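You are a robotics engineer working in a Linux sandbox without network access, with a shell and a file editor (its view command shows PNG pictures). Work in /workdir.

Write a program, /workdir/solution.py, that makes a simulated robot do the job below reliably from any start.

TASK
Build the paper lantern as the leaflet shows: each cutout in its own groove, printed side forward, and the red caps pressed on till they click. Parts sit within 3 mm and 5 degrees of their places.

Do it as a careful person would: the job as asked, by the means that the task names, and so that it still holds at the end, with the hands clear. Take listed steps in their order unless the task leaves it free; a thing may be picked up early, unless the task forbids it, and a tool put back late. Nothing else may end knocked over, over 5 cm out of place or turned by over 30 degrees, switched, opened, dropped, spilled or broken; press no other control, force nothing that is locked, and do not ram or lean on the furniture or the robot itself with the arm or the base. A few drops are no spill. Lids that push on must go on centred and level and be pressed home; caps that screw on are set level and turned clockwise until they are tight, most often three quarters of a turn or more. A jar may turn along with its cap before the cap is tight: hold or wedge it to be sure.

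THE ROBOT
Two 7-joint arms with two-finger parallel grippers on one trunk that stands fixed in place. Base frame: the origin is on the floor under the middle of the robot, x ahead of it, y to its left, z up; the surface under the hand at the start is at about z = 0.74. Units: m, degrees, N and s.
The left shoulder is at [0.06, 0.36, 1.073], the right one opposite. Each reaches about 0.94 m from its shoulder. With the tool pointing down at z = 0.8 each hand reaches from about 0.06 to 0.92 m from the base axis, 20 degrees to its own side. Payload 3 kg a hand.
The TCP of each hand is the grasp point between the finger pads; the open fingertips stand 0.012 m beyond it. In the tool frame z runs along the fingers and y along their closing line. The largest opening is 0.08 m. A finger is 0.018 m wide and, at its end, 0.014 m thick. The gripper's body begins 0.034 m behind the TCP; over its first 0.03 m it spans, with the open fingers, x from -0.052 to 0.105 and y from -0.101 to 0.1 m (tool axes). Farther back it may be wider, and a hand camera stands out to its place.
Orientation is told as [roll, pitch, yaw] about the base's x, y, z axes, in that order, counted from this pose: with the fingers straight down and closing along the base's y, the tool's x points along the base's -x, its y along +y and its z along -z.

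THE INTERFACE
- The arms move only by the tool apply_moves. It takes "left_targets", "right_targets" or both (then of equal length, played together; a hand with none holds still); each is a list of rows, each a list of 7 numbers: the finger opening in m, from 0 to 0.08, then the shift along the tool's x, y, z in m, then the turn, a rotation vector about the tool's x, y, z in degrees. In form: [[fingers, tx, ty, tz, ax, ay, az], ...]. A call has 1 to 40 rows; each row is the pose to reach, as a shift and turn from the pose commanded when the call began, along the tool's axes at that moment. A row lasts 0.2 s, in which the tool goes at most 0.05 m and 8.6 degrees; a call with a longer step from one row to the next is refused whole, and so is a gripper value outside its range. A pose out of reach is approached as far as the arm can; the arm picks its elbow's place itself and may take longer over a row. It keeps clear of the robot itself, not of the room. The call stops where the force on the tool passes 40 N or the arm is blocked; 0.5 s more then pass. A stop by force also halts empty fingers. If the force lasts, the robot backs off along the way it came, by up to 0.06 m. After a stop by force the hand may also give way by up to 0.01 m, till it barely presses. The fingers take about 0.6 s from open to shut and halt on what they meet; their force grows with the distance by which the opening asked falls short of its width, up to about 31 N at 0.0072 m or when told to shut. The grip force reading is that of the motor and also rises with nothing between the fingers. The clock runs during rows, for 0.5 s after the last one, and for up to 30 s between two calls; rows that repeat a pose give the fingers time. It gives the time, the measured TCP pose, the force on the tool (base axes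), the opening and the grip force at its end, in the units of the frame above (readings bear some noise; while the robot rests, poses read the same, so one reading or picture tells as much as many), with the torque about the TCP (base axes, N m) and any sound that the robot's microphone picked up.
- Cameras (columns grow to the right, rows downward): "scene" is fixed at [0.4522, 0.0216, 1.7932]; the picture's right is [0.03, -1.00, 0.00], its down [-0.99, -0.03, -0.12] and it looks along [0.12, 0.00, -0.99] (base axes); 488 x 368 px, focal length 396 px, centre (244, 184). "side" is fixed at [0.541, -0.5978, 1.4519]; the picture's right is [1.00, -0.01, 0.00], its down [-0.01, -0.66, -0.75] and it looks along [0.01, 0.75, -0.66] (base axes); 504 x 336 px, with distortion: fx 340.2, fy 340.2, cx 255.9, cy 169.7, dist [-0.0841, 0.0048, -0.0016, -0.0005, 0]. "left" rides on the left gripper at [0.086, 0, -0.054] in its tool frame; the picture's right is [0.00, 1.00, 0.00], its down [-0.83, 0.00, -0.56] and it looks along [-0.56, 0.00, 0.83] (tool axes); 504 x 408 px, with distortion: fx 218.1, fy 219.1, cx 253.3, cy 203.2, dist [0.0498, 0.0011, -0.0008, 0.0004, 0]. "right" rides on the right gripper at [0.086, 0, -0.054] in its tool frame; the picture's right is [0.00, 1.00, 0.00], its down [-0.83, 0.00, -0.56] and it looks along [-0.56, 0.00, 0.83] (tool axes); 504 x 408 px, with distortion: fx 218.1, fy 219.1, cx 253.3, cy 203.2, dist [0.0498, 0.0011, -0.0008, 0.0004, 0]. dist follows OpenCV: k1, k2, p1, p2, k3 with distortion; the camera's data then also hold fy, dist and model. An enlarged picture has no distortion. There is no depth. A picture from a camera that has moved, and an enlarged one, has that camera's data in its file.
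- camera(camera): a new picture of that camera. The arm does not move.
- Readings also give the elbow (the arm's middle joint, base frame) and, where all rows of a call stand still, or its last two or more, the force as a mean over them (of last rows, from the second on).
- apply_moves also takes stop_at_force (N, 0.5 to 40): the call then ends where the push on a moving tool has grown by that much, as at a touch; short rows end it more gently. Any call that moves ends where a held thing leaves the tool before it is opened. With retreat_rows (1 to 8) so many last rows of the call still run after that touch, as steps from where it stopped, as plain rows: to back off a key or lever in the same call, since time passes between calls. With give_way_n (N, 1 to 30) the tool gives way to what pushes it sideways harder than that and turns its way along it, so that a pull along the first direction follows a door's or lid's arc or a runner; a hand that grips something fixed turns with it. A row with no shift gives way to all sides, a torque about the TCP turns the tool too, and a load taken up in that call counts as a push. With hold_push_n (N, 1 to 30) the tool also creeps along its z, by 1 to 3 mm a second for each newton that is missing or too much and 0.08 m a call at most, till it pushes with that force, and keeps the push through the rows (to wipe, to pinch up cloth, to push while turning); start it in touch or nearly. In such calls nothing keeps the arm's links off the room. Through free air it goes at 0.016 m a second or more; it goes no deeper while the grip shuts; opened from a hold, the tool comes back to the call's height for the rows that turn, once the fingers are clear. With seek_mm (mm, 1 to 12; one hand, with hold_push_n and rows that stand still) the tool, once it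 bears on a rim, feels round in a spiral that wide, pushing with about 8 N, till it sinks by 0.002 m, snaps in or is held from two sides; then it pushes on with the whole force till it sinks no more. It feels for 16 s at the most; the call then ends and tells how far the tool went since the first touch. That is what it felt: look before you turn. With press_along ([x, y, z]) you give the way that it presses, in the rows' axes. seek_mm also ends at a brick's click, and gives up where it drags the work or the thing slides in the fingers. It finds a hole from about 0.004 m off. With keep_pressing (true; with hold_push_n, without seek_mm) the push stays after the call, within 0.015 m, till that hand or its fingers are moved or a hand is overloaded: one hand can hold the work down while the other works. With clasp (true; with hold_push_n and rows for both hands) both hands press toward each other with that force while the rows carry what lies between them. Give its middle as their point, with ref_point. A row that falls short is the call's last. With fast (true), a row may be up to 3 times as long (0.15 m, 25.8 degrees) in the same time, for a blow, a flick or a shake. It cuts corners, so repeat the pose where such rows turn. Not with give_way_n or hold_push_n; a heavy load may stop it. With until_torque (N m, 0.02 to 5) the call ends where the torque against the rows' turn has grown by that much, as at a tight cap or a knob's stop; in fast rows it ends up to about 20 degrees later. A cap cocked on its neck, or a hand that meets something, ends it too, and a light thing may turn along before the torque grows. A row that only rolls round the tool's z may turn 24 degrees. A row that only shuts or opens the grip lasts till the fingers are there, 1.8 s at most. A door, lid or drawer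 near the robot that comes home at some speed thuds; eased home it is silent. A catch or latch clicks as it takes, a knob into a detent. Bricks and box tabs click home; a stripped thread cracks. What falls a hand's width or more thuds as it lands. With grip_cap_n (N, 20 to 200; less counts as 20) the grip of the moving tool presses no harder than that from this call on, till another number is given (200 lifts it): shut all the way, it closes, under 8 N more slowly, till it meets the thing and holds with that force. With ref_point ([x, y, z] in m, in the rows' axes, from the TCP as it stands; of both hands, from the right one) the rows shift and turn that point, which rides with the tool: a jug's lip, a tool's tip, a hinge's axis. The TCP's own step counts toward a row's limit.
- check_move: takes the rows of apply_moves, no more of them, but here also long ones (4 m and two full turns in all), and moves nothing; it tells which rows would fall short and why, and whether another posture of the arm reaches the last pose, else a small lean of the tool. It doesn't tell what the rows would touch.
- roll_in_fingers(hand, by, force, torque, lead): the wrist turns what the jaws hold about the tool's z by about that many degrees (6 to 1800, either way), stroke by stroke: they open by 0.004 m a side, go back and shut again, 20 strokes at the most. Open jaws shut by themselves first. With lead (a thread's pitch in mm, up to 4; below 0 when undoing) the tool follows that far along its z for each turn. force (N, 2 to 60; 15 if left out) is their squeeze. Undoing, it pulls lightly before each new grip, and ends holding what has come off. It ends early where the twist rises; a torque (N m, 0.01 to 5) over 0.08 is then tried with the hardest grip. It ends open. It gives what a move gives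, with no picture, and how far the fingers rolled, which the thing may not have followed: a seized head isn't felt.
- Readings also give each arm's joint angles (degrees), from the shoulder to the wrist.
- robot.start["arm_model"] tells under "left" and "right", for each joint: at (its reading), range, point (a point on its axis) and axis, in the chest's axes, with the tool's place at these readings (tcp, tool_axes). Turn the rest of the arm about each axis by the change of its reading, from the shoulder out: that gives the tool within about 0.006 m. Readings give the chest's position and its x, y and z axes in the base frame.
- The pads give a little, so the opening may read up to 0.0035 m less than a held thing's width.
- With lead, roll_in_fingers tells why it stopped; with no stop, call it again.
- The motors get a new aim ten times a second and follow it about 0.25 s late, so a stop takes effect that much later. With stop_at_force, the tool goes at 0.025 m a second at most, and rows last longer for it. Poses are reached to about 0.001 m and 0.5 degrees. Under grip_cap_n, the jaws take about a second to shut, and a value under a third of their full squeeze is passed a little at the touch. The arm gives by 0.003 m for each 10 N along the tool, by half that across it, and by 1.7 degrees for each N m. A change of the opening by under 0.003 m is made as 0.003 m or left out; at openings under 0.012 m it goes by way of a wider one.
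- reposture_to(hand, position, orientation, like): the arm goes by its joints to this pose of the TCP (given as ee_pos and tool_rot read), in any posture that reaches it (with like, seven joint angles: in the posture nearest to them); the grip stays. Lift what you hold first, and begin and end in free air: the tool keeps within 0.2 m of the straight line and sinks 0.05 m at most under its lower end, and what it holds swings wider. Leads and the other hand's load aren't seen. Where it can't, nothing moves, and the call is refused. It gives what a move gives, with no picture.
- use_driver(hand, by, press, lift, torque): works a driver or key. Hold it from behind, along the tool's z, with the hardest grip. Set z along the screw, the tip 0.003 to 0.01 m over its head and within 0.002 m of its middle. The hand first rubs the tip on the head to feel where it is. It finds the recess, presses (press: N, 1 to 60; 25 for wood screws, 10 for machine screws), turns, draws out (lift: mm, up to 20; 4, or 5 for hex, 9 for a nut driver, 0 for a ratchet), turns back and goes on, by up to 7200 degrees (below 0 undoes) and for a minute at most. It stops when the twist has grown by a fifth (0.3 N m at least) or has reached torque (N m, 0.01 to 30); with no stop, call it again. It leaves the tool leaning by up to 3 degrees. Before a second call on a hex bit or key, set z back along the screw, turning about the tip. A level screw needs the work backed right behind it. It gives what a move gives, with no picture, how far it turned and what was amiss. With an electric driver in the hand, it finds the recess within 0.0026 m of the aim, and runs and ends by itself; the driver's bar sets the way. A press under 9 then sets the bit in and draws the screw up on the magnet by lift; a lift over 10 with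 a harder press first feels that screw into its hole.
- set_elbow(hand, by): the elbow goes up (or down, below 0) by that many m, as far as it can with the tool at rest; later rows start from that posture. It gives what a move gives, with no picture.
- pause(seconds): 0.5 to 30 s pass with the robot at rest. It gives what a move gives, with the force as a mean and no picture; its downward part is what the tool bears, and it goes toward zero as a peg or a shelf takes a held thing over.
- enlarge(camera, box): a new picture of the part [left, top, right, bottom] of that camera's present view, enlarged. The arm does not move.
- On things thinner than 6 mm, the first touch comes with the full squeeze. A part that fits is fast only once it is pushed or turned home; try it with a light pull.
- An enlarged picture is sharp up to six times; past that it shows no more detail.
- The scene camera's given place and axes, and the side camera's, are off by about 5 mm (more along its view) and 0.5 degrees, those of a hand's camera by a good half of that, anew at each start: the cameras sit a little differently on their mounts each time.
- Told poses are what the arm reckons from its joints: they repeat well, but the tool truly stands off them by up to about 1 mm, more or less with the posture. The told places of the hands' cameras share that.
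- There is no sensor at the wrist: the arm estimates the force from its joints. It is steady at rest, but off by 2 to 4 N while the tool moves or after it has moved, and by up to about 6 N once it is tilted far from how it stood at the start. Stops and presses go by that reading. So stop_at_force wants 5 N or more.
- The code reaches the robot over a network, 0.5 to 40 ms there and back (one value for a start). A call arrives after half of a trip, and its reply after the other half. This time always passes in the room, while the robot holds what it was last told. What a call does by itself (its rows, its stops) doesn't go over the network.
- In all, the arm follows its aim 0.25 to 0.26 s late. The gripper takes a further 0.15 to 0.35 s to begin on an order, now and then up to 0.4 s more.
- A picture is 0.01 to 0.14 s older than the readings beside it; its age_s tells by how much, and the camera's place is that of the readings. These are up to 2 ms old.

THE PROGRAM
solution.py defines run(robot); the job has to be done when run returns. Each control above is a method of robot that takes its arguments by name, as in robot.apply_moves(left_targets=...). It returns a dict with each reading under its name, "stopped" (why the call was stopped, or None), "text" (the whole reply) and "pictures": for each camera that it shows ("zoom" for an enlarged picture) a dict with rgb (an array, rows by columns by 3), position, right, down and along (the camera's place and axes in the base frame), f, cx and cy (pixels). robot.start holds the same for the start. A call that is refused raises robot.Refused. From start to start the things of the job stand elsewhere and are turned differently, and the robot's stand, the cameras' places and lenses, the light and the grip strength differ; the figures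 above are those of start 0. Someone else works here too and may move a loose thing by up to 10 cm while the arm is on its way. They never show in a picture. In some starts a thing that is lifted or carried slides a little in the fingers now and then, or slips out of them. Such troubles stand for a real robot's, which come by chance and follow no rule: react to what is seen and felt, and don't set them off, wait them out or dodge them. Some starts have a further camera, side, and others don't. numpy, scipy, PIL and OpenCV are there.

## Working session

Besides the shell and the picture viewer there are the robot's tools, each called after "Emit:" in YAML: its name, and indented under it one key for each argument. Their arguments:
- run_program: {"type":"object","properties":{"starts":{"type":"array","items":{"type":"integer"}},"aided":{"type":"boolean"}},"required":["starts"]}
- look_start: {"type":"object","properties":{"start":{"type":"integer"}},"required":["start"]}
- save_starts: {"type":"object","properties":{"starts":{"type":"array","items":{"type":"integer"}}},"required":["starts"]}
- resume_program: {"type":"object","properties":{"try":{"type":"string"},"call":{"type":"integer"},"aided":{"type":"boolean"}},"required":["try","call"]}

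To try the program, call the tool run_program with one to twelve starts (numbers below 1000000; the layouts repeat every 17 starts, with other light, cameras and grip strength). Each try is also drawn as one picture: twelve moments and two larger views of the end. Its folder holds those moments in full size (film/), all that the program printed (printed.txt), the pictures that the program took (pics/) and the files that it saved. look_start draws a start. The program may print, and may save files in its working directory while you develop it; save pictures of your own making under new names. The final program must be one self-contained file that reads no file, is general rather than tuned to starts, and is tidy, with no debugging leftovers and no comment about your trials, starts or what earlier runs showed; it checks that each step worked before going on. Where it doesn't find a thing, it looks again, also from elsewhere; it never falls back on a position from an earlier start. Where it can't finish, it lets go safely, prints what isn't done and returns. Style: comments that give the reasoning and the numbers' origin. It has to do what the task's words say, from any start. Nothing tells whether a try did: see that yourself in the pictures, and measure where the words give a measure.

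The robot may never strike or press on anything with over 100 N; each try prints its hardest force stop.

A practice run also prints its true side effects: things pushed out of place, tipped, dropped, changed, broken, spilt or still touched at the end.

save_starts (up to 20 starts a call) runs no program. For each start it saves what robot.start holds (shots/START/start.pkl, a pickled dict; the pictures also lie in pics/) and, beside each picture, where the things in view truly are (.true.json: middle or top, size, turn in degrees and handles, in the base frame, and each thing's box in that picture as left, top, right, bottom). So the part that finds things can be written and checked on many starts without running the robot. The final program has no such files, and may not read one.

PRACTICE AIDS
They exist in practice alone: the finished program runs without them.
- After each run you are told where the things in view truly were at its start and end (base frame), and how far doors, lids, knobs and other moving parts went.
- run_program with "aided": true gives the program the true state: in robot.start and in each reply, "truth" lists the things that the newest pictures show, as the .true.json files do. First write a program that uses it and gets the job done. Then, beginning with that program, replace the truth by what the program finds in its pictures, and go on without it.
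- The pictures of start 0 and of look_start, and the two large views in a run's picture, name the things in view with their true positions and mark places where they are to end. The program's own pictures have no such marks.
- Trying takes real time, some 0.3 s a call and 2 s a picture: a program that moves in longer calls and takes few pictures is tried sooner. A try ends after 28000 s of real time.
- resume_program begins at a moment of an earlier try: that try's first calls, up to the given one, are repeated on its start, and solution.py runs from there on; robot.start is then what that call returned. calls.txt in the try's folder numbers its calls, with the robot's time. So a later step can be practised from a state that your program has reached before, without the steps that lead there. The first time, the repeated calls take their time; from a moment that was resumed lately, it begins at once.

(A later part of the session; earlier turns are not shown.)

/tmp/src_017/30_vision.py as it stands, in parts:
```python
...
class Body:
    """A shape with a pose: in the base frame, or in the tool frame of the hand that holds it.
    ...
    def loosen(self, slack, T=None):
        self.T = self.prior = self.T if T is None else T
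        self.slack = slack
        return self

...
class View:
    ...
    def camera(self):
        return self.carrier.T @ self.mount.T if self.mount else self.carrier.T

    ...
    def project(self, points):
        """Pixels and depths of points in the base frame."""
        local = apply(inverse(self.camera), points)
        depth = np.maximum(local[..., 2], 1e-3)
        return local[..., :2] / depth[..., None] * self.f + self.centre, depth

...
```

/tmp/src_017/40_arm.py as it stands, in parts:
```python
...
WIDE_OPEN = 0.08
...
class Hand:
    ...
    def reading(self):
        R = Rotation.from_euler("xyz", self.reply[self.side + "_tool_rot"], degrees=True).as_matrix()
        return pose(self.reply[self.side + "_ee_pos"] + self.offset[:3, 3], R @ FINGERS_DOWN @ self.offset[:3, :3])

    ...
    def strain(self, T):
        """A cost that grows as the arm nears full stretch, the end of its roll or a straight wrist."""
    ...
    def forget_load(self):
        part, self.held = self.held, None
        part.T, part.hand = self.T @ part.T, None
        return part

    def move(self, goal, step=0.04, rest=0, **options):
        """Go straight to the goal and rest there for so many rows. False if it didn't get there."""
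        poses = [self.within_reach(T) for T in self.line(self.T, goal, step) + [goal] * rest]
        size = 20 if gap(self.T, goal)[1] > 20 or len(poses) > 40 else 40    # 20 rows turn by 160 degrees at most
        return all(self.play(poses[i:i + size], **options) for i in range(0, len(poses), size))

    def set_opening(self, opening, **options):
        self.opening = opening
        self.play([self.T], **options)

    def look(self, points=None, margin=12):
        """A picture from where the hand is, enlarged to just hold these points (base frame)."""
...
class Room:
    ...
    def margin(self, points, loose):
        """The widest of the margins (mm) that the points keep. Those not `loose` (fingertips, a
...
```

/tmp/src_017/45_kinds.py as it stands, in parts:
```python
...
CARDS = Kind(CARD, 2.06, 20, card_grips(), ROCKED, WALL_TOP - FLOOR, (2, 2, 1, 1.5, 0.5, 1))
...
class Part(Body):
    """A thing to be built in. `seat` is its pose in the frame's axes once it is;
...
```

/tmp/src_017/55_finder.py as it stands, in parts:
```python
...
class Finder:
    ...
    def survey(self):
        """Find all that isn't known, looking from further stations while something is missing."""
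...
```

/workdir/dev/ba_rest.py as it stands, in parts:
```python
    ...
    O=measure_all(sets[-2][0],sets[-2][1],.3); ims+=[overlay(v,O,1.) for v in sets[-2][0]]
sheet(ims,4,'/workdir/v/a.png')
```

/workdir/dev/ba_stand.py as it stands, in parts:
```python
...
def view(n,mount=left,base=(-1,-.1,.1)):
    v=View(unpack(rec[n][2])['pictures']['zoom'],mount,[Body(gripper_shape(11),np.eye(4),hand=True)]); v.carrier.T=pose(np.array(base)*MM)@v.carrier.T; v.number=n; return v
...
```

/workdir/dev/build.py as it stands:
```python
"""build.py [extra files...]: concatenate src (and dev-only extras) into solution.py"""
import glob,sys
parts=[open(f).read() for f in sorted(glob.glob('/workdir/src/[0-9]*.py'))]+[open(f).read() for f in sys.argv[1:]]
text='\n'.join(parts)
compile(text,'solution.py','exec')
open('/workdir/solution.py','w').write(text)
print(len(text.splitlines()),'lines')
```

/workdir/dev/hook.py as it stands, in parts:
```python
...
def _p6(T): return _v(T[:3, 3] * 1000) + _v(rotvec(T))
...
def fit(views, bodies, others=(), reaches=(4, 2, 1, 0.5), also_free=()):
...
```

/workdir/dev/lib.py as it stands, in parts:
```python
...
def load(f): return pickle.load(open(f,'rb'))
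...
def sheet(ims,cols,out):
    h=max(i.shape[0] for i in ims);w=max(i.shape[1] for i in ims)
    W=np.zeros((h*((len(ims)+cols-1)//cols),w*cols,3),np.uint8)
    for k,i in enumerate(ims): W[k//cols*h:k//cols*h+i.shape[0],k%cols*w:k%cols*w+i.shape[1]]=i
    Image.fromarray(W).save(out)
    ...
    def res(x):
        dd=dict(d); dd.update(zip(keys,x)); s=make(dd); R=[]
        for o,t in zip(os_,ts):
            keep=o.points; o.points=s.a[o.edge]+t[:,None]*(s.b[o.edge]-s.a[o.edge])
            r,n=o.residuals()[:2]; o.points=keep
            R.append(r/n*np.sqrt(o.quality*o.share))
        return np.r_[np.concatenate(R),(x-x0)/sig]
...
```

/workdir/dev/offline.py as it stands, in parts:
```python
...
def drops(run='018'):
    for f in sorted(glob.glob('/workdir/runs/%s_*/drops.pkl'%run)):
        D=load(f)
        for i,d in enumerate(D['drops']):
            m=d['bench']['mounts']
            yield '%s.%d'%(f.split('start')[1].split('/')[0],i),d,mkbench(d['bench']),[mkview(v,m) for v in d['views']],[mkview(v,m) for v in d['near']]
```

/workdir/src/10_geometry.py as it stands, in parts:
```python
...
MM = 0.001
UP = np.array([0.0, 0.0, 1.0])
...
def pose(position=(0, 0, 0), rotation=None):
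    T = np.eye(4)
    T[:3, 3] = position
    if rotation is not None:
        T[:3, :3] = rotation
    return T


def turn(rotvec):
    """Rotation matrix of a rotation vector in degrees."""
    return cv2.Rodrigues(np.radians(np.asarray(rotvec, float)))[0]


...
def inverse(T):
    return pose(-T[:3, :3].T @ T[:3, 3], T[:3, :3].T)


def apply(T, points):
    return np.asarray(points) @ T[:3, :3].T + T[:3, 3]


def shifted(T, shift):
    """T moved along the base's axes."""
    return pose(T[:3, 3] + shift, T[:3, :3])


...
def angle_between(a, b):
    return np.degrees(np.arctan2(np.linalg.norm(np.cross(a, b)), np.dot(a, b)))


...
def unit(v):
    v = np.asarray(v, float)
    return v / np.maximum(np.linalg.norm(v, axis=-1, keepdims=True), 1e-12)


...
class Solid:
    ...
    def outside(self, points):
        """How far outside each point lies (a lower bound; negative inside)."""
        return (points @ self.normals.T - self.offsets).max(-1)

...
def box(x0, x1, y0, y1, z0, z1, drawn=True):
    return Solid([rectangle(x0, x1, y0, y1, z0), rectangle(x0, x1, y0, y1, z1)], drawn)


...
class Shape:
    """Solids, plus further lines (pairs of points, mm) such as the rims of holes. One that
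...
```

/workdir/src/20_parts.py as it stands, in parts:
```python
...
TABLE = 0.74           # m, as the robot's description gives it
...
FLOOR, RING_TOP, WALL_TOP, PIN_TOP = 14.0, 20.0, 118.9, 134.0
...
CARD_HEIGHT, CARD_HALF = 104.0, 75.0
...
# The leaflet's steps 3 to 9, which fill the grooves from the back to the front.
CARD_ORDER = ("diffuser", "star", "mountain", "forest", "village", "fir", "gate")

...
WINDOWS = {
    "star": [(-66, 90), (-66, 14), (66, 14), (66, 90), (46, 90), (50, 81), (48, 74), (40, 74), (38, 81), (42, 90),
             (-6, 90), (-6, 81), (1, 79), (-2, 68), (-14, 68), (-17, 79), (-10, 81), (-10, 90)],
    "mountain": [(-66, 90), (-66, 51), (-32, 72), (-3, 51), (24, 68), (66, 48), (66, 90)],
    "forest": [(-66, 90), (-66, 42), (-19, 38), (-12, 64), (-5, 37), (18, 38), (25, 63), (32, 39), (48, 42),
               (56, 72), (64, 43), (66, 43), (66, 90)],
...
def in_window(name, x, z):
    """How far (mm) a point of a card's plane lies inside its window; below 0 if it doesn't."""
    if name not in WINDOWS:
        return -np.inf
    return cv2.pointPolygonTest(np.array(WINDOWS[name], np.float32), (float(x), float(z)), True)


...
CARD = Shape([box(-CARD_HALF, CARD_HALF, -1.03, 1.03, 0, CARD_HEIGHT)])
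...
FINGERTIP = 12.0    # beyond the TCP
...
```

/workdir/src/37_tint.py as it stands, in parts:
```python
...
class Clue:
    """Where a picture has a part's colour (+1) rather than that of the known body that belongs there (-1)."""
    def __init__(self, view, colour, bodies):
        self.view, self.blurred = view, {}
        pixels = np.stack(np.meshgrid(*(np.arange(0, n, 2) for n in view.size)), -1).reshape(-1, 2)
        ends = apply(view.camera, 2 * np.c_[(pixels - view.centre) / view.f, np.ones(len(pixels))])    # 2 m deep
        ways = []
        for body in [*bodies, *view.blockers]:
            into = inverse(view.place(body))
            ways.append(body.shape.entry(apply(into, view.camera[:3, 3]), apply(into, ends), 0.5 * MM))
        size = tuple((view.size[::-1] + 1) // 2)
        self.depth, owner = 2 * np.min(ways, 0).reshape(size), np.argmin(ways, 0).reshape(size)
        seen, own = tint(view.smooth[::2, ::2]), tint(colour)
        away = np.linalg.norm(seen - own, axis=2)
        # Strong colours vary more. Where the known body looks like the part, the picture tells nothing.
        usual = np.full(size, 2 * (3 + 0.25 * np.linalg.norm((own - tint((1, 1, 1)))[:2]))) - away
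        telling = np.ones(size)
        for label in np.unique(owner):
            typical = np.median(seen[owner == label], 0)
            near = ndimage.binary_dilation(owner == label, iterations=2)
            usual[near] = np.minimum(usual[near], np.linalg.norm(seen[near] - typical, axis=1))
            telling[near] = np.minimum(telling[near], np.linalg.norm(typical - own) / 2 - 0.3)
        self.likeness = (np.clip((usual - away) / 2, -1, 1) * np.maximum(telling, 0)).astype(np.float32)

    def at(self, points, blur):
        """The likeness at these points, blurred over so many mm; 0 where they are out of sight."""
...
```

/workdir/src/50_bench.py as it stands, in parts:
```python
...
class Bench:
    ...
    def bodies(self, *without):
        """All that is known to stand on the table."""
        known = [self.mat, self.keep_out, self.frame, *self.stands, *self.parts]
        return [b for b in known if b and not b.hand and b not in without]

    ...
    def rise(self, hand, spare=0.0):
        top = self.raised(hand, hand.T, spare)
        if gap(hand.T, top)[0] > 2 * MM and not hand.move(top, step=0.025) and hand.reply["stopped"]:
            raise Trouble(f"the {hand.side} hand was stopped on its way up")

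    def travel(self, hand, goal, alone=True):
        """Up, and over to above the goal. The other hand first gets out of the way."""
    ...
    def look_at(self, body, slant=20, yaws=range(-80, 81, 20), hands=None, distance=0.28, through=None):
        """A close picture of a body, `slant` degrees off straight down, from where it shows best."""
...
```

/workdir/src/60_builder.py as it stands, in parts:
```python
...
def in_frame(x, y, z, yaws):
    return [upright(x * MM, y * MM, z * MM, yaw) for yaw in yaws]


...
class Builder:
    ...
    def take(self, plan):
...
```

```bash
cd /workdir; git init -q . 2>/dev/null; cat > .gitignore <<'E'
runs/
v/
shots/
start*/
*.pkl
E
git add -A src dev >/dev/null 2>&1; git -c user.name=x -c user.email=x@x commit -qm "base fixes" ; cat >> src/37_tint.py <<'E'


def patches(part):
    """Points spread evenly over a part's surface, their normals, and the area that each stands for."""
    shape = part.shape
    spacing = min(4.5 * MM, np.ptp(shape.bounds, axis=0).max() / 9)
    if shape is CARD:
        cells = itertools.product(np.arange(-CARD_HALF + 2.3, CARD_HALF, 4.55), np.arange(2.3, CARD_HEIGHT, 4.52))
        points = np.array([(x, 0, z) for x, z in cells if in_window(part.name, x, z) < 0]) * MM
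        return points, None, spacing ** 2
    skin = np.vstack([s.skin(spacing / 3) for s in shape.solids])
    heights = np.stack([s.outside(skin) for s in shape.solids])
    skin, owner = skin[np.sum(heights < 0.05 * MM, 0) == 1], heights.argmin(0)[np.sum(heights < 0.05 * MM, 0) == 1]
    keep = np.unique(np.round(skin / spacing), axis=0, return_index=True)[1]
    normals = [(s := shape.solids[owner[i]]).normals[np.argmax(s.normals @ skin[i] - s.offsets)] for i in keep]
    return skin[keep], np.array(normals), spacing ** 2


def hunt(clues, part, seeds=()):
    """Poses of a part, turned any way, at which it covers most of its colour and least else, best first."""
    rng = np.random.default_rng(0)
    points, normals, area = patches(part)
    middle, size = points.mean(0), np.ptp(points, axis=0).max()

    def scores(poses, blur, count):
        some = rng.permutation(len(points))[:count]
        R = poses[:, :3, :3].astype(np.float32)
        placed = points[some] @ R.transpose(0, 2, 1) + poses[:, None, :3, 3]
        total = 0
        for clue in clues:
            rays = clue.view.camera[:3, 3] - placed
            if normals is None:
                facing = np.abs(rays @ R[:, :, 1:2])[..., 0]
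            else:
                facing = np.maximum(np.sum(rays * (normals[some] @ R.transpose(0, 2, 1)), -1), 0)
            total = total + np.mean(clue.at(placed, blur) * facing * np.sum(rays * rays, -1) ** -1.5, 1)
        return total

    def turned(poses, rotations, pivots):
        moves = np.tile(np.eye(4), (len(poses), 1, 1))
        moves[:, :3, :3] = rotations.as_matrix()
        moves[:, :3, 3] = pivots - rotations.apply(pivots)
        return poses @ moves

    # Begin with any point of it, at any height up to its size, behind a pixel of its colour.
    starts = [np.reshape(seeds, (-1, 4, 4))]
    for clue in clues:
        weight = np.maximum(cv2.blur(clue.likeness, (2, 2)), 0).ravel().astype(float) ** 3 + 1e-9
        row, column = np.unravel_index(rng.choice(len(weight), 1500, p=weight / weight.sum()), clue.likeness.shape)
        rays = np.c_[(2 * np.c_[column, row] - clue.view.centre) / clue.view.f, np.ones(len(row))]
        depth = clue.depth[row, column] - size * rng.random(len(row)) ** 2
        poses = np.tile(np.eye(4), (len(row), 1, 1))
        rotations = Rotation.random(len(row), rng)
        poses[:, :3, :3] = rotations.as_matrix()
        poses[:, :3, 3] = apply(clue.view.camera, rays * depth[:, None]) - rotations.apply(rng.choice(points, len(row)))
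        starts.append(poses)
    best = np.vstack(starts)
    flips = Rotation.from_rotvec([(180, 0, 0), (0, 180, 0), (0, 0, 180), (0, 90, 0), (0, -90, 0)], degrees=True)
    for scale, chains, rounds in ((8, 96, 5), (16, 48, 7), (32, 16, 9), (64, 6, 14)):
        blur = size / scale / 1.5 / MM
        best = best[np.argsort(-scores(best, blur, 60))[:chains]]
        for _ in range(rounds):
            tries = np.repeat(best, 24, axis=0)
            steps = rng.normal(size=(len(tries), 6)) / scale * rng.random((len(tries), 1)) * 1.5
            steps[::24] = 0
            tries = turned(tries, Rotation.from_rotvec(2 * steps[:, 3:]), rng.choice(points, len(tries)))
            tries[:, :3, 3] += 0.6 * size * steps[:, :3]
            tries[1::24] = turned(best, flips[rng.integers(5, size=len(best))], part.shape.bounds.mean(0))
            value = scores(tries, blur, 8 * scale).reshape(-1, 24)
            best = tries.reshape(-1, 24, 4, 4)[np.arange(len(best)), value.argmax(1)]
    return best[np.argsort(-value.max(1))], np.sort(value.max(1))[::-1]
E
sed -i 's|np.clip((usual - away) / 2, -1, 1)|np.clip((usual - away) / 2, -0.3, 1)|' src/37_tint.py
cat > dev/t_hunt.py <<'E'
exec(open('/workdir/dev/offline.py').read())
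import time
L={'diffuser':160,'star':90,'mountain':75,'forest':65,'village':55,'fir':50,'gate':75}
TOP=Body(Shape([box(-2000,3000,-3000,3000,-50,0)]),pose((0,0,TABLE)),name='top')
def wire(v,T,name,im,sc=1,col=(255,0,255)):
    for poly in [[(-75,0),(75,0),(75,104),(-75,104)],WINDOWS.get(name)]:
        if poly:
            p=np.array([(x,0,z) for x,z in poly])*MM
            cv2.polylines(im,[np.int32((v.project(apply(T,p))[0]+.5)*sc*16-8)],True,col,1,cv2.LINE_AA,4)
ims=[]; res={}
import pickle
cache=load('/tmp/clues.pkl') if os.path.exists('/tmp/clues.pkl') else {}
for tag,d,b,far,near in drops('018'):
    if sys.argv[1:] and tag not in sys.argv[1:]: continue
    c=d['colour']; rgb=np.r_[c,1-c.sum()]*3*L[d['name']]
    def clue(v,k):
        if (tag,k) in cache:
            q=Clue.__new__(Clue); q.view=v; q.blurred={}; q.likeness,q.depth=cache[tag,k]; return q
        q=Clue(v,rgb,[TOP]+b.bodies()); cache[tag,k]=q.likeness,q.depth; return q
    part=Part(CARDS,d['at'],d['name'])
    me=[t for t in d['truth'] if t['name'].startswith(d['name'])]
    cf=[clue(v,i) for i,v in enumerate(far)]; cn=[clue(v,3+i) for i,v in enumerate(near)]
    t=time.time(); P,s=hunt(cf,part); t1=time.time()-t
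    Q,s2=hunt(cn,part,P); t2=time.time()-t-t1
    def err(T): return np.linalg.norm(apply(T,(0,0,.052))-me[0]['centre'])*1000 if me else -1
    res[tag]=Q[0]
    print('%5s %8s far %.0f mm %.1f | near %.1f mm tilt %.0f/%s s %s | %.1f %.1f s'%(tag,d['name'],err(P[0]),s[0],err(Q[0]),angle_between(Q[0][:3,2],UP),me and me[0]['tilt'],s2,t1,t2),flush=True)
    v=near[len(near)//2]; im=np.ascontiguousarray(v.rgb); wire(v,Q[0],d['name'],im); cv2.putText(im,tag,(4,20),0,.7,(255,255,0),2)
    c=v.project(apply(Q[0],(0,0,.052)))[0]; x,y=np.int32(np.clip(c-150,0,v.size-300)); im=im[y:y+300,x:x+300].copy(); cv2.putText(im,tag,(4,20),0,.6,(255,255,0),2); ims.append(im)
pickle.dump(cache,open('/tmp/clues.pkl','wb')); pickle.dump(res,open('/tmp/hunt.pkl','wb'))
sheet(ims,5,'/workdir/v/a.png')
E
rm -f /tmp/clues.pkl; python dev/t_hunt.py
```

```text
  0.0     star far 91 mm 0.5 | near 4.7 mm tilt 2/2 s [7.32 7.2  6.92 6.58 6.33 6.19] | 2.7 1.4 s
  0.1 mountain far 3 mm 1.7 | near 2.7 mm tilt 1/0 s [7.12 7.11 7.07 6.97 5.65 5.6 ] | 1.5 1.7 s
  0.2   forest far 4 mm 8.8 | near 1.7 mm tilt 92/90 s [26.7  26.62 26.61 26.53 26.47 26.45] | 1.6 1.6 s
  1.0   forest far 3 mm 7.7 | near 1.9 mm tilt 112/111 s [18.69 18.67 18.65 18.61 18.61 18.58] | 1.5 1.5 s
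  1.1  village far 1 mm 5.3 | near 1.5 mm tilt 58/59 s [17.53 17.45 17.4  17.4  17.39 17.36] | 1.5 1.6 s
  1.2      fir far 3 mm 6.5 | near 1.7 mm tilt 102/103 s [16.33 16.32 16.29 16.29 16.28 16.24] | 1.3 1.5 s
 10.0 mountain far 4 mm 6.1 | near 1.5 mm tilt 88/97 s [11.83 11.82 11.8  11.79 11.78 11.44] | 1.5 1.5 s
 10.1   forest far 901 mm 1.8 | near 1.0 mm tilt 52/51 s [7.56 7.5  7.43 7.14 5.2  5.15] | 1.5 1.5 s
 10.2  village far 557 mm 3.4 | near 39.1 mm tilt 87/0 s [2.62 2.6  2.44 1.8  1.76 1.65] | 1.4 1.3 s
 11.0     star far 4 mm 3.3 | near 1.9 mm tilt 90/90 s [9.56 9.54 9.53 9.49 9.46 9.2 ] | 1.3 1.4 s
 11.1 mountain far 3 mm 4.8 | near 2.6 mm tilt 40/39 s [11.21 11.19 11.17 11.15 11.14 11.13] | 1.6 1.6 s
 11.2   forest far 2 mm 4.7 | near 3.0 mm tilt 90/90 s [17.79 17.75 17.74 17.73 17.73 17.72] | 1.6 1.6 s
 13.0 mountain far 2 mm 5.4 | near 3.5 mm tilt 81/81 s [9.58 9.49 9.48 9.48 9.47 9.24] | 1.6 1.6 s
 13.1   forest far 853 mm 1.8 | near 351.4 mm tilt 78/22 s [0. 0. 0. 0. 0. 0.] | 1.5 2.3 s
 13.2  village far 2 mm 5.2 | near 2.0 mm tilt 116/116 s [24.77 24.76 24.73 24.72 24.66 24.62] | 1.5 1.6 s
 14.0 diffuser far 367 mm 3.8 | near 27.3 mm tilt 30/151 s [7.68 7.6  7.34 7.29 7.21 6.98] | 1.5 1.6 s
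  3.0 diffuser far 478 mm 6.0 | near 4.3 mm tilt 30/30 s [14.   13.99 13.98 13.86 13.83 13.68] | 1.7 1.6 s
  3.1     star far 42 mm 1.1 | near 3.3 mm tilt 138/42 s [4.76 3.06 3.02 2.86 2.7  2.62] | 1.3 1.4 s
  3.2 mountain far 29 mm 0.2 | near 244.3 mm tilt 152/31 s [0.02 0.01 0.01 0.   0.   0.  ] | 1.6 1.7 s
  4.0     star far 4 mm 6.8 | near 2.4 mm tilt 90/90 s [23.79 23.78 23.77 23.72 23.69 23.57] | 1.4 1.4 s
  4.1 mountain far 3 mm 8.4 | near 4.7 mm tilt 106/104 s [19.69 19.69 19.68 19.68 19.65 19.64] | 1.6 1.5 s
  4.2   forest far 674 mm 1.5 | near 3.2 mm tilt 33/33 s [11.1  11.08 11.08 11.06 11.04 10.98] | 1.6 1.5 s
  5.0   forest far 1 mm 5.8 | near 3.1 mm tilt 82/80 s [16.37 16.34 16.33 16.3  16.29 16.27] | 1.6 1.6 s
  5.1  village far 550 mm 1.3 | near 2.5 mm tilt 3/0 s [4.86 2.   1.92 1.84 1.55 1.53] | 1.5 1.6 s
  5.2      fir far 133 mm 2.8 | near 131.8 mm tilt 86/0 s [4.94 4.92 4.91 4.89 4.87 4.86] | 1.5 1.6 sbash: git: command not found
```

View /workdir/v/a.png

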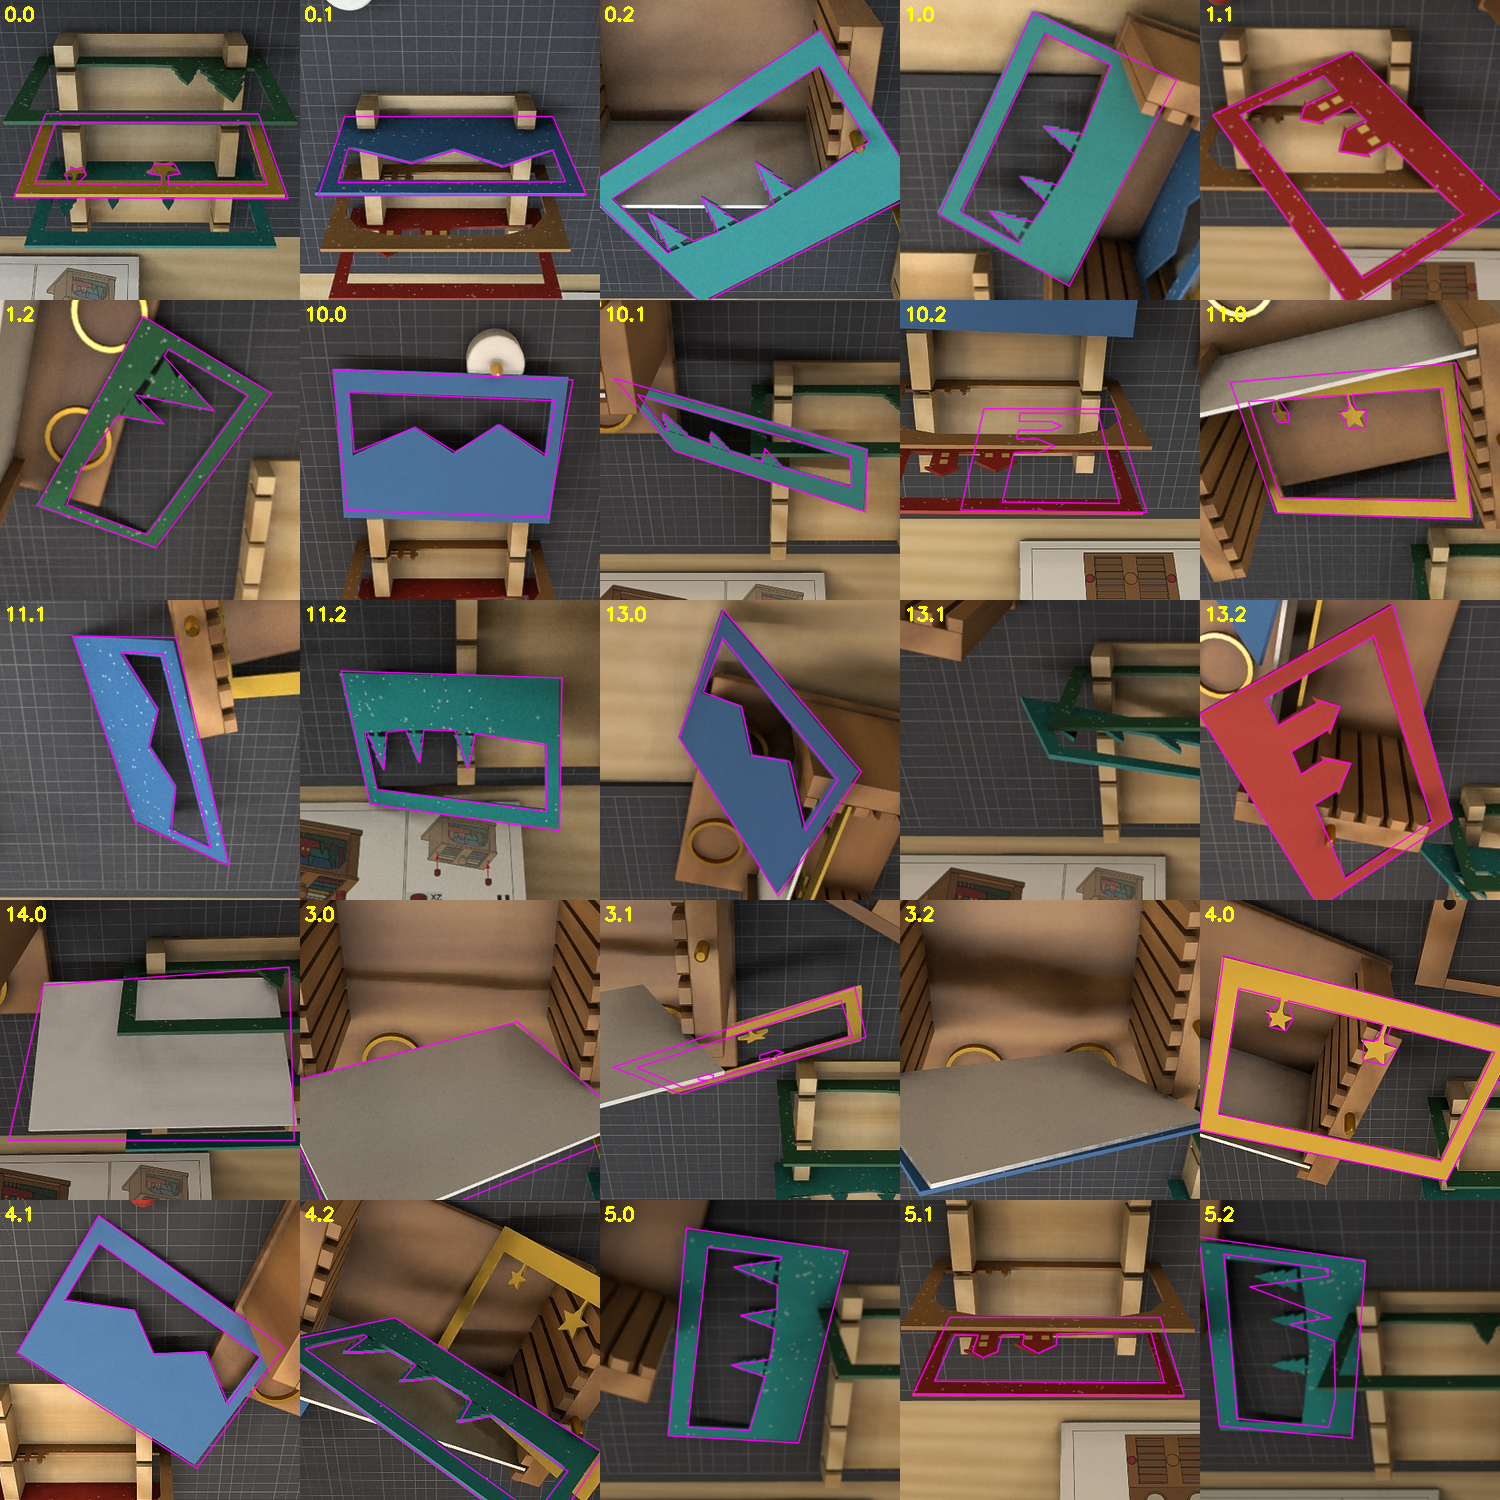

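```bash
cd /workdir; rm -f .gitignore; mkdir -p /tmp/bak; cp -r src /tmp/bak/src_a; cat > dev/pinch.py <<'E'
# ---- development only: can a flat card be pinched by a bar? ----
def _build(self):
    bench=_ST['bench']=self.bench; robot=bench.left.robot
    self.finder.survey()
    TOP=Body(Shape([box(-2000,3000,-3000,3000,-50,0)]),pose((0,0,TABLE)),name='top')
    name='village'
    plan=self.plan([p for p in bench.parts if p.name==name],in_frame(0,0,FLOOR,[0])); hand,part=plan.hand,plan.part
    self.take(plan)
    room=bench.room()
    for y in (-.3,-.2,-.1,0,.1,.2,.3):
        pts=np.array([(x,y+d,TABLE+3*MM) for x in np.arange(.30,.47,.01) for d in np.arange(-.1,.1,.01)])
        if room.margin(pts,False)>=8: break
    place=pose((0.44,y,TABLE+4*MM),turn((0,-20,0))@turn((0,0,-90)))
    bench.travel(hand,place@inverse(part.T)); hand.move(place@inverse(part.T),step=.02)
    hand.forget_load(); hand.set_opening(0.07); bench.rise(hand); hand.opening=WIDE_OPEN
    bench.parts.remove(part)
    c=part.colour; rgb=np.r_[c,1-c.sum()]*3*55
    spot=np.array([0.39,y,TABLE])
    for bar,mode in (('side','touch'),('top','touch'),('side','press')):
        near=[bench.look_at(Body(Shape([box(-110,110,-110,110,0,60)]),pose(spot),name='spot'),25,[yaw],distance=0.33) for yaw in (-50,0,50)]
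        P,s=hunt([Clue(v,rgb,[TOP]+bench.bodies()) for v in near],part)
        part.loosen((4,4,4,3,3,3),P[0]); fit(near,[part],bench.bodies(),(4,3,2,1))
        print('card',_p6(part.T),part.support,[(t['centre'],t['tilt']) for t in robot.camera(camera='scene').get('truth',[]) if t['name'].startswith(name)])
        spot=apply(part.T,(0,0,.052))
        best=None
        for x,z,ax in ([(s*70.5,65,0) for s in (-1,1)] if bar=='side' else [(-30,97,2)]):
            for sg in (1,-1):
                yv=unit(part.T[:3,ax]*(1,1,0))*sg
                T=pose((*apply(part.T,(x*MM,0,z*MM))[:2],TABLE+FINGERTIP*MM),np.column_stack([np.cross(yv,-UP),yv,-UP]))
                if best is None or hand.strain(T)<best[0]: best=hand.strain(T),T
        T=best[1]; hand.opening=0.03
        bench.travel(hand,T); hand.move(shifted(T,UP*.012)); hand.move(shifted(T,UP*-.004),step=.002,stop_at_force=5)
        if mode=='press': hand.move(hand.T,rest=4,hold_push_n=6)
        print(bar,mode,'touch at',(hand.reading()[2,3]-TABLE)/MM,hand.reply[hand.side+'_force'])
        hand.set_opening(0.0); print(' width',hand.width,hand.reply[hand.side+'_grasp_force'],hand.reply['text'].splitlines()[0][:200])
        at=hand.T
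        hand.look()
        hand.move(shifted(hand.T,UP*.1),step=.02,rest=3); print(' up width',hand.width)
        hand.look(); r=robot.camera(camera='scene'); print([(t['centre'],t['tilt']) for t in r.get('truth',[]) if t['name'].startswith(name)])
        hand.move(hand.T@pose(rotation=turn((30,0,0))),rest=3); r=robot.camera(camera='scene'); print([(t['centre'],t['tilt']) for t in r.get('truth',[]) if t['name'].startswith(name)]); hand.look()
        hand.move(shifted(at,UP*.1)); hand.move(shifted(at,UP*.005),step=.02); hand.set_opening(0.03); bench.rise(hand); hand.opening=WIDE_OPEN
Builder.build=_build
E
python dev/build.py dev/hook.py dev/pinch.py
```

```text
1878 lines
```

Emit:
run_program:
  starts: [0]
  aided: true

```text
start 0: the program crashed; ended at 104 s after 60 calls; force stops 0; side effects: none; picture: runs/021_start0/film.png
truly, at the start (base frame, m): lantern frame middle [0.642, 0.12, 0.815], turned -90.0 degrees; gate cutout middle [0.735, -0.1, 0.806], turned -90.0 degrees; fir cutout middle [0.695, 0.34, 0.806], turned -90.0 degrees; village cutout middle [0.775, -0.1, 0.806], turned -90.0 degrees; forest cutout middle [0.775, 0.34, 0.806], turned -90.0 degrees; mountain cutout middle [0.695, -0.1, 0.806], turned -90.0 degrees; star cutout middle [0.737, 0.34, 0.806], turned -90.0 degrees; diffuser sheet middle [0.815, 0.34, 0.806], turned -90.0 degrees; roof frame middle [0.534, 0.344, 0.763], turned 159.0 degrees; battery tealight middle [0.537, -0.193, 0.767], turned -117.0 degrees; battery tealight middle [0.6, -0.16, 0.767], turned 60.0 degrees; pin cap middle [0.549, -0.063, 0.758], turned -24.0 degrees; pin cap middle [0.699, -0.225, 0.758], turned 92.0 degrees; card stand middle [0.735, -0.1, 0.764], turned -90.0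 degrees; project board middle [0.69, 0.12, 0.744], turned -90.0 degrees; card stand middle [0.755, 0.34, 0.764], turned -90.0 degrees
truly, at the end (base frame, m): lantern frame middle [0.642, 0.12, 0.815], turned -90.0 degrees; gate cutout middle [0.735, -0.1, 0.806], turned -90.0 degrees; fir cutout middle [0.695, 0.34, 0.806], turned -90.0 degrees; village cutout middle [0.775, -0.102, 0.806], turned -90.0 degrees; forest cutout middle [0.775, 0.34, 0.806], turned -90.0 degrees; mountain cutout middle [0.695, -0.1, 0.806], turned -90.0 degrees; star cutout middle [0.737, 0.34, 0.806], turned -90.0 degrees; diffuser sheet middle [0.815, 0.34, 0.806], turned -90.0 degrees; roof frame middle [0.534, 0.344, 0.763], turned 159.0 degrees; battery tealight middle [0.537, -0.193, 0.767], turned -117.0 degrees; battery tealight middle [0.6, -0.16, 0.767], turned 60.0 degrees; pin cap middle [0.549, -0.063, 0.758], turned -24.0 degrees; pin cap middle [0.699, -0.225, 0.758], turned 92.0 degrees; card stand middle [0.735, -0.1, 0.764], turned -90.0 degrees; leaflet middle [0.97, 0.12, 0.873], turned -90.0 degrees; project board middle [0.69, 0.12, 0.744], turned -90.0 degrees
Traceback (most recent call last):
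  File "solution.py", line 1834, in run
    try: _run2(robot)
         ~~~~~^^^^^^^
  File "solution.py", line 1811, in run
    _run(_Spy(robot))
    ~~~~^^^^^^^^^^^^^
  File "solution.py", line 1745, in run
    Builder(robot).build()
    ~~~~~~~~~~~~~~~~~~~~^^
  File "solution.py", line 1844, in _build
    self.take(plan)
    ~~~~~~~~~^^^^^^
  File "solution.py", line 1796, in g
    t = _tm.process_time(); r = f(self, *a, **k)
                                ~^^^^^^^^^^^^^^^
  File "solution.py", line 1517, in take
    bench.rise(hand)
    ~~~~~~~~~~^^^^^^
  File "solution.py", line 1088, in rise
    if gap(hand.T, top)[0] > 2 * MM and not hand.move(top, step=0.025) and hand.reply["stopped"]:
                                            ~~~~~~~~~^^^^^^^^^^^^^^^^^
  File "solution.py", line 905, in move
    return all(self.play(poses[i:i + size], **options) for i in range(0, len(poses), size))
  File "solution.py", line 905, in <genexpr>
    return all(self.play(poses[i:i + size], **options) for i in range(0, len(poses), size))
               ~~~~~~~~~^^^^^^^^^^^^^^^^^^^^^^^^^^^^^^
  File "solution.py", line 1819, in _pl
    r = _play(self, poses, **o)
  File "solution.py", line 876, in play
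    self.check_load()
    ~~~~~~~~~~~~~~~^^
  File "solution.py", line 894, in check_load
    raise Trouble(f"the {part.name} slipped out of the fingers", part)
<run_path>.Trouble: the village slipped out of the fingers
```

Emit:
run_program:
  starts: [3]
  aided: true

```text
start 3: the program ran to its end; ended at 219 s after 136 calls; force stops 1, the hardest at 40 N; side effects: none; picture: runs/022_start3/film.png
truly, at the start (base frame, m): lantern frame middle [0.594, 0.042, 0.815], turned -90.0 degrees; gate cutout middle [0.735, -0.2, 0.806], turned -90.0 degrees; fir cutout middle [0.695, 0.24, 0.806], turned -90.0 degrees; village cutout middle [0.775, -0.2, 0.806], turned -90.0 degrees; forest cutout middle [0.775, 0.24, 0.806], turned -90.0 degrees; mountain cutout middle [0.695, -0.2, 0.806], turned -90.0 degrees; star cutout middle [0.737, 0.24, 0.806], turned -90.0 degrees; diffuser sheet middle [0.815, 0.24, 0.806], turned -90.0 degrees; roof frame middle [0.537, 0.258, 0.763], turned 62.0 degrees; battery tealight middle [0.558, -0.145, 0.767], turned -134.0 degrees; battery tealight middle [0.539, -0.208, 0.767], turned 62.0 degrees; pin cap middle [0.61, -0.213, 0.758], turned 1.0 degrees; pin cap middle [0.653, -0.292, 0.758], turned -139.0 degrees; card stand middle [0.755, 0.24, 0.764], turned -90.0 degrees; project board middle [0.69, 0.02, 0.744], turned -90.0 degrees; card stand middle [0.735, -0.2, 0.764], turned -90.0 degrees
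truly, at the end (base frame, m): lantern frame middle [0.594, 0.042, 0.815], turned -90.0 degrees; gate cutout middle [0.735, -0.2, 0.806], turned -90.0 degrees; fir cutout middle [0.695, 0.24, 0.806], turned -90.0 degrees; village cutout middle [0.384, -0.303, 0.741], turned -90.0 degrees; forest cutout middle [0.775, 0.24, 0.806], turned -90.0 degrees; mountain cutout middle [0.695, -0.2, 0.806], turned -90.0 degrees; star cutout middle [0.737, 0.24, 0.806], turned -90.0 degrees; diffuser sheet middle [0.815, 0.24, 0.806], turned -90.0 degrees; roof frame middle [0.537, 0.258, 0.763], turned 62.0 degrees; battery tealight middle [0.558, -0.145, 0.767], turned -134.0 degrees; battery tealight middle [0.539, -0.208, 0.767], turned 62.0 degrees; pin cap middle [0.61, -0.213, 0.758], turned 1.0 degrees; pin cap middle [0.653, -0.292, 0.758], turned -139.0 degrees; card stand middle [0.735, -0.2, 0.764], turned -90.0 degrees; project board middle [0.69, 0.02, 0.744], turned -90.0 degrees
card [437.4 -300.7 740.6][69.5 -69.2 -69.3] 0.9940298507462687 [([0.385, -0.3, 0.741], 90)]
side touch touch at 12.380675040600918 [1.2, 0.0, 1.2]
 width 0.008 25.1 time_s: 140.6
 up width 0.008
[([0.386, -0.3, 0.841], 90)]
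[([0.385, -0.285, 0.807], 90)]
card [436.5 -301.7 740.4][69.4 -69.5 -69.4] 0.996996996996997 [([0.384, -0.301, 0.741], 90)]
top touch touch at 137.5980773559172 [0.9, -0.4, 0.9]
 width 0.0 19.5 time_s: 176.8
 up width 0.0
[([0.384, -0.301, 0.741], 90)]
[([0.384, -0.301, 0.741], 90)]
card [436.5 -301.7 740.7][69.4 -69.4 -69.5] 0.9970149253731343 [([0.384, -0.301, 0.741], 90)]
side press touch at 12.092047076735835 [-2.2, 0.2, 4.7]
 width 0.0224 0.6 time_s: 207.0
 up width 0.0
[([0.384, -0.303, 0.741], 90)]
[([0.384, -0.303, 0.741], 90)]
```

```bash
cd /workdir; tail -72 runs/022_start3/log.txt | grep -v "fit\|repos" | cut -c1-260; ls runs/022_start3/pics | tail -30 | tr '\n' ' '
```

```text
 50  90.3     apply r 10 [80.0 12.1 12.5 5.5]  -> [637.6 -291.6 923.8] F [1.0 0.7 0.7] w 80.0 g 0 
 51  90.3 examine cap
 52  93.1     apply r 10 [80.0 25.5 83.3 -5.6]  -> [612.1 -208.1 930.0] F [1.4 -0.3 0.8] w 80.0 g 0 
 54  95.8     apply r 10 [80.0 12.4 13.3 6.0]  -> [594.5 -212.3 923.3] F [-0.5 0.8 2.9] w 80.0 g 0 
 55  95.8 plan village right cost 1.5 grasp [15.0 -0.0 101.0] lean 0 seat [0.0 0.0 14.0] 0 cpu 0.1
 55  95.8 take 
 56  99.3     apply r 14 [22.1 -181.1 -1.7 -20.7]  -> [775.2 -214.2 944.7] F [0.5 0.5 1.1] w 22.0 g 0 
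 58 102.4     apply r 4 [22.1 -0.0 0.7 50.3] {'stop_at_force': 8.0} -> [775.2 -213.7 894.0] F [1.6 -0.8 1.5] w 22.0 g 0 
 60 103.3     apply r 1 [22.1 0.2 -0.0 14.9]  -> [775.1 -214.2 879.7] F [-0.8 0.3 1.0] w 22.0 g 0 
 61 105.2     apply r 3 [22.1 0.2 0.1 25.1] {'stop_at_force': 8.0} -> [774.9 -214.2 854.2] F [0.5 -0.1 1.4] w 22.0 g 0 
 62 106.3     apply r 1 [0.0 0.0 0.0 0.0]  -> [774.9 -214.2 854.2] F [0.5 -0.3 1.1] w 1.3 g 25 
 63 108.2     apply r 7 [0.0 -0.0 0.7 -158.6]  -> [774.3 -214.1 1013.0] F [0.7 1.8 0.7] w 1.3 g 25 
 64 111.2     apply r 12 [0.0 97.5 370.0 7.5]  -> [404.4 -311.7 1005.5] F [1.1 0.4 0.4] w 1.3 g 25 
 65 113.7     apply r 9 [0.0 1.5 57.0 156.6]  -> [404.6 -313.7 839.8] F [0.7 1.6 1.2] w 1.3 g 26 
 66 115.2     apply r 1 [70.0 0.0 0.0 0.0]  -> [405.3 -313.7 838.8] F [0.5 1.4 0.3] w 70.5 g 0 
 67 116.9     apply r 5 [70.0 0.2 -35.0 -96.0]  -> [405.0 -314.3 941.1] F [1.0 1.1 -0.4] w 70.5 g 0 
 68 121.4     apply r 20 [80.0 -51.0 19.8 -78.7]  -> [360.0 -262.9 1007.7] F [1.2 1.3 0.9] w 80.0 g 0 
 69 122.7     apply r 4 [80.0 6.8 1.2 -7.3]  -> [354.8 -258.0 1015.2] F [1.4 0.6 0.9] w 80.0 g 0 
 71 125.1     apply r 9 [80.0 -19.1 -41.1 0.0]  -> [335.4 -298.9 1015.3] F [-0.4 0.4 1.4] w 80.0 g 0 
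 73 127.5     apply r 9 [80.0 -19.5 -41.0 0.1]  -> [355.2 -340.0 1015.5] F [1.3 0.5 1.4] w 80.0 g 0 
 76 134.9     apply r 19 [30.0 -95.9 58.3 91.1]  -> [372.0 -229.1 923.7] F [0.0 0.1 1.1] w 30.0 g 0 
 77 137.2     apply r 4 [30.0 0.1 -0.1 159.5]  -> [371.6 -228.6 764.8] F [0.0 0.6 1.4] w 30.0 g 0 
 78 139.5     apply r 9 [30.0 0.0 0.5 16.6] {'stop_at_force': 5} -> [371.4 -229.8 752.6] F [1.2 0.0 1.2] w 30.0 g 0 stopped in row 9 (right hand): touch
 79 140.6     apply r 1 [0.0 0.0 0.0 0.0]  -> [371.5 -229.5 752.5] F [1.5 1.0 1.2] w 8.0 g 25 
 81 142.8     apply r 8 [0.0 0.1 -0.0 -100.0]  -> [371.8 -229.7 852.2] F [0.9 1.7 0.5] w 8.0 g 25 
 84 145.2     apply r 9 [0.0 0.0 0.0 0.0]  -> [371.3 -229.2 851.7] F [-0.7 0.0 1.8] w 8.0 g 24 
 87 146.9     apply r 6 [0.0 -1.1 0.2 -0.2]  -> [371.0 -229.8 852.3] F [0.6 -0.8 -0.1] w 8.0 g 25 
 88 148.7     apply r 5 [0.0 -0.4 0.5 95.0]  -> [371.1 -230.3 757.4] F [-0.1 1.3 -0.5] w 8.0 g 25 
 89 149.8     apply r 1 [30.0 0.0 0.0 0.0]  -> [371.1 -230.3 757.4] F [-0.3 1.3 -0.3] w 29.8 g 0 
 90 151.9     apply r 7 [30.0 0.2 0.6 -166.6]  -> [370.8 -230.9 924.5] F [0.9 0.2 0.0] w 29.8 g 0 
 91 156.6     apply r 20 [80.0 -14.4 19.4 -62.8]  -> [356.5 -249.8 987.0] F [0.7 -0.2 1.4] w 79.6 g 0 
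 92 159.3     apply r 11 [80.0 9.5 -5.7 -28.4]  -> [349.7 -258.0 1014.9] F [1.3 0.6 1.5] w 79.6 g 0 
 94 161.6     apply r 9 [80.0 -19.9 -41.2 -0.4]  -> [330.3 -300.6 1015.2] F [2.0 -0.1 1.3] w 79.6 g 0 
 96 164.0     apply r 9 [80.0 -20.0 -40.4 -0.5]  -> [351.0 -341.0 1015.7] F [0.0 0.0 0.4] w 79.6 g 0 
 99 171.4     apply r 20 [30.0 -46.4 54.4 91.8]  -> [339.6 -270.4 924.1] F [0.1 -0.6 2.0] w 29.6 g 0 
100 172.2     apply r 5 [30.0 -0.1 -1.0 160.1]  -> [341.6 -270.1 903.0] F [0.6 0.0 0.5] w 29.6 g 0 right hand out of reach, approached as far as the arm can: row 1 (row 1: joint 4, 7 at its end (1 is at the shoulder)
101 175.5     apply r 20 [30.0 0.2 -0.4 39.7] {'stop_at_force': 5} -> [343.4 -269.5 877.6] F [0.9 -0.4 0.9] w 29.6 g 0 right hand out of reach, approached as far as the arm can: row 14 (row 14: joint 4, 7 at its end (1 is at the shoulder)
102 176.8     apply r 1 [0.0 0.0 0.0 0.0]  -> [343.4 -269.5 877.6] F [1.0 -0.5 0.7] w 0.0 g 20 
104 179.0     apply r 8 [0.0 -0.6 -0.8 -100.0]  -> [342.9 -269.0 977.7] F [2.2 -0.3 0.3] w 0.0 g 20 
107 181.4     apply r 9 [0.0 0.0 0.0 0.0]  -> [343.3 -269.4 977.7] F [0.3 -1.0 1.4] w 0.0 g 20 
110 183.1     apply r 6 [0.0 -0.6 -0.1 0.2]  -> [343.6 -270.0 977.6] F [0.1 -0.2 0.0] w 0.0 g 20 
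111 184.7     apply r 5 [0.0 0.8 0.8 95.0]  -> [343.7 -269.4 882.7] F [0.8 0.1 1.2] w 0.0 g 20 
112 185.8     apply r 1 [30.0 0.0 0.0 0.0]  -> [343.6 -269.9 882.6] F [0.3 0.5 1.0] w 30.0 g 0 
113 186.8     apply r 2 [30.0 -0.4 -0.4 -41.9]  -> [342.8 -270.2 924.2] F [-0.6 0.7 1.1] w 30.0 g 0 
114 188.9     apply r 8 [80.0 9.6 5.2 -90.9]  -> [348.7 -260.0 1015.5] F [0.7 0.0 1.5] w 80.0 g 0 
116 191.3     apply r 9 [80.0 -19.4 -40.5 -0.4]  -> [330.3 -300.8 1015.3] F [0.7 -0.1 1.3] w 80.0 g 0 
118 193.6     apply r 9 [80.0 -19.4 -40.6 0.5]  -> [349.7 -341.0 1014.6] F [0.2 0.6 0.4] w 80.0 g 0 
121 200.9     apply r 19 [30.0 -99.1 54.9 90.8]  -> [371.6 -230.8 923.9] F [2.0 0.3 1.8] w 30.2 g 0 
122 202.2     apply r 4 [30.0 -0.1 -1.1 159.7]  -> [371.6 -228.9 764.4] F [0.1 -0.1 1.1] w 30.2 g 0 
123 204.5     apply r 9 [30.0 -0.5 1.0 16.2] {'stop_at_force': 5} -> [371.2 -229.5 752.4] F [0.5 0.6 1.6] w 30.2 g 0 stopped in row 9 (right hand): touch
124 206.0     apply r 5 [30.0 0.0 0.0 0.0] {'hold_push_n': 6} -> [371.4 -229.5 752.3] F [-2.2 0.2 4.7] w 30.2 g 0 
125 207.0     apply r 1 [0.0 0.0 0.0 0.0]  -> [371.3 -229.1 753.5] F [0.3 -0.1 0.8] w 22.4 g 1 stops so far: 1, the hardest at 40 N | stopped in row 1 (right hand): the force on the tool passed its limit at 40 N (the readings are from after the stop)
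127 209.2     apply r 8 [0.0 0.0 0.2 -100.0]  -> [371.0 -229.8 851.9] F [0.1 0.8 1.8] w 0.0 g 18 stops so far: 1, the hardest at 40 N
130 212.6     apply r 9 [0.0 0.0 0.0 0.0]  -> [371.3 -229.5 852.5] F [0.5 0.2 1.0] w 0.0 g 18 stops so far: 1, the hardest at 40 N
133 214.3     apply r 6 [0.0 -0.2 -0.8 -0.6]  -> [370.6 -229.3 853.1] F [-0.2 -1.0 2.3] w 0.0 g 18 stops so far: 1, the hardest at 40 N
134 216.1     apply r 5 [0.0 0.1 -0.1 95.0]  -> [370.9 -229.3 758.4] F [-0.5 -0.6 1.8] w 0.0 g 18 stops so far: 1, the hardest at 40 N
135 217.2     apply r 1 [30.0 0.0 0.0 0.0]  -> [371.4 -229.6 758.4] F [0.9 0.5 0.8] w 30.0 g 0 stops so far: 1, the hardest at 40 N
136 219.3     apply r 7 [30.0 0.0 0.7 -165.7]  -> [371.1 -229.3 924.3] F [0.3 0.8 -0.7] w 30.0 g 0 stops so far: 1, the hardest at 40 N
136 219.3 end cpu 26
118_scene.json 118_scene.png 124_zoom.json 124_zoom.png 126_zoom.json 126_zoom.png 127_scene.json 127_scene.png 129_scene.json 129_scene.png 130_zoom.json 130_zoom.png 136_zoom.json 136_zoom.png 139_zoom.json 139_zoom.png 141_zoom.json 141_zoom.png 142_scene.json 142_scene.png 149_zoom.json 149_zoom.png 151_zoom.json 151_zoom.png 152_scene.json 152_scene.png 154_scene.json 154_scene.png 155_zoom.json 155_zoom.png 
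```

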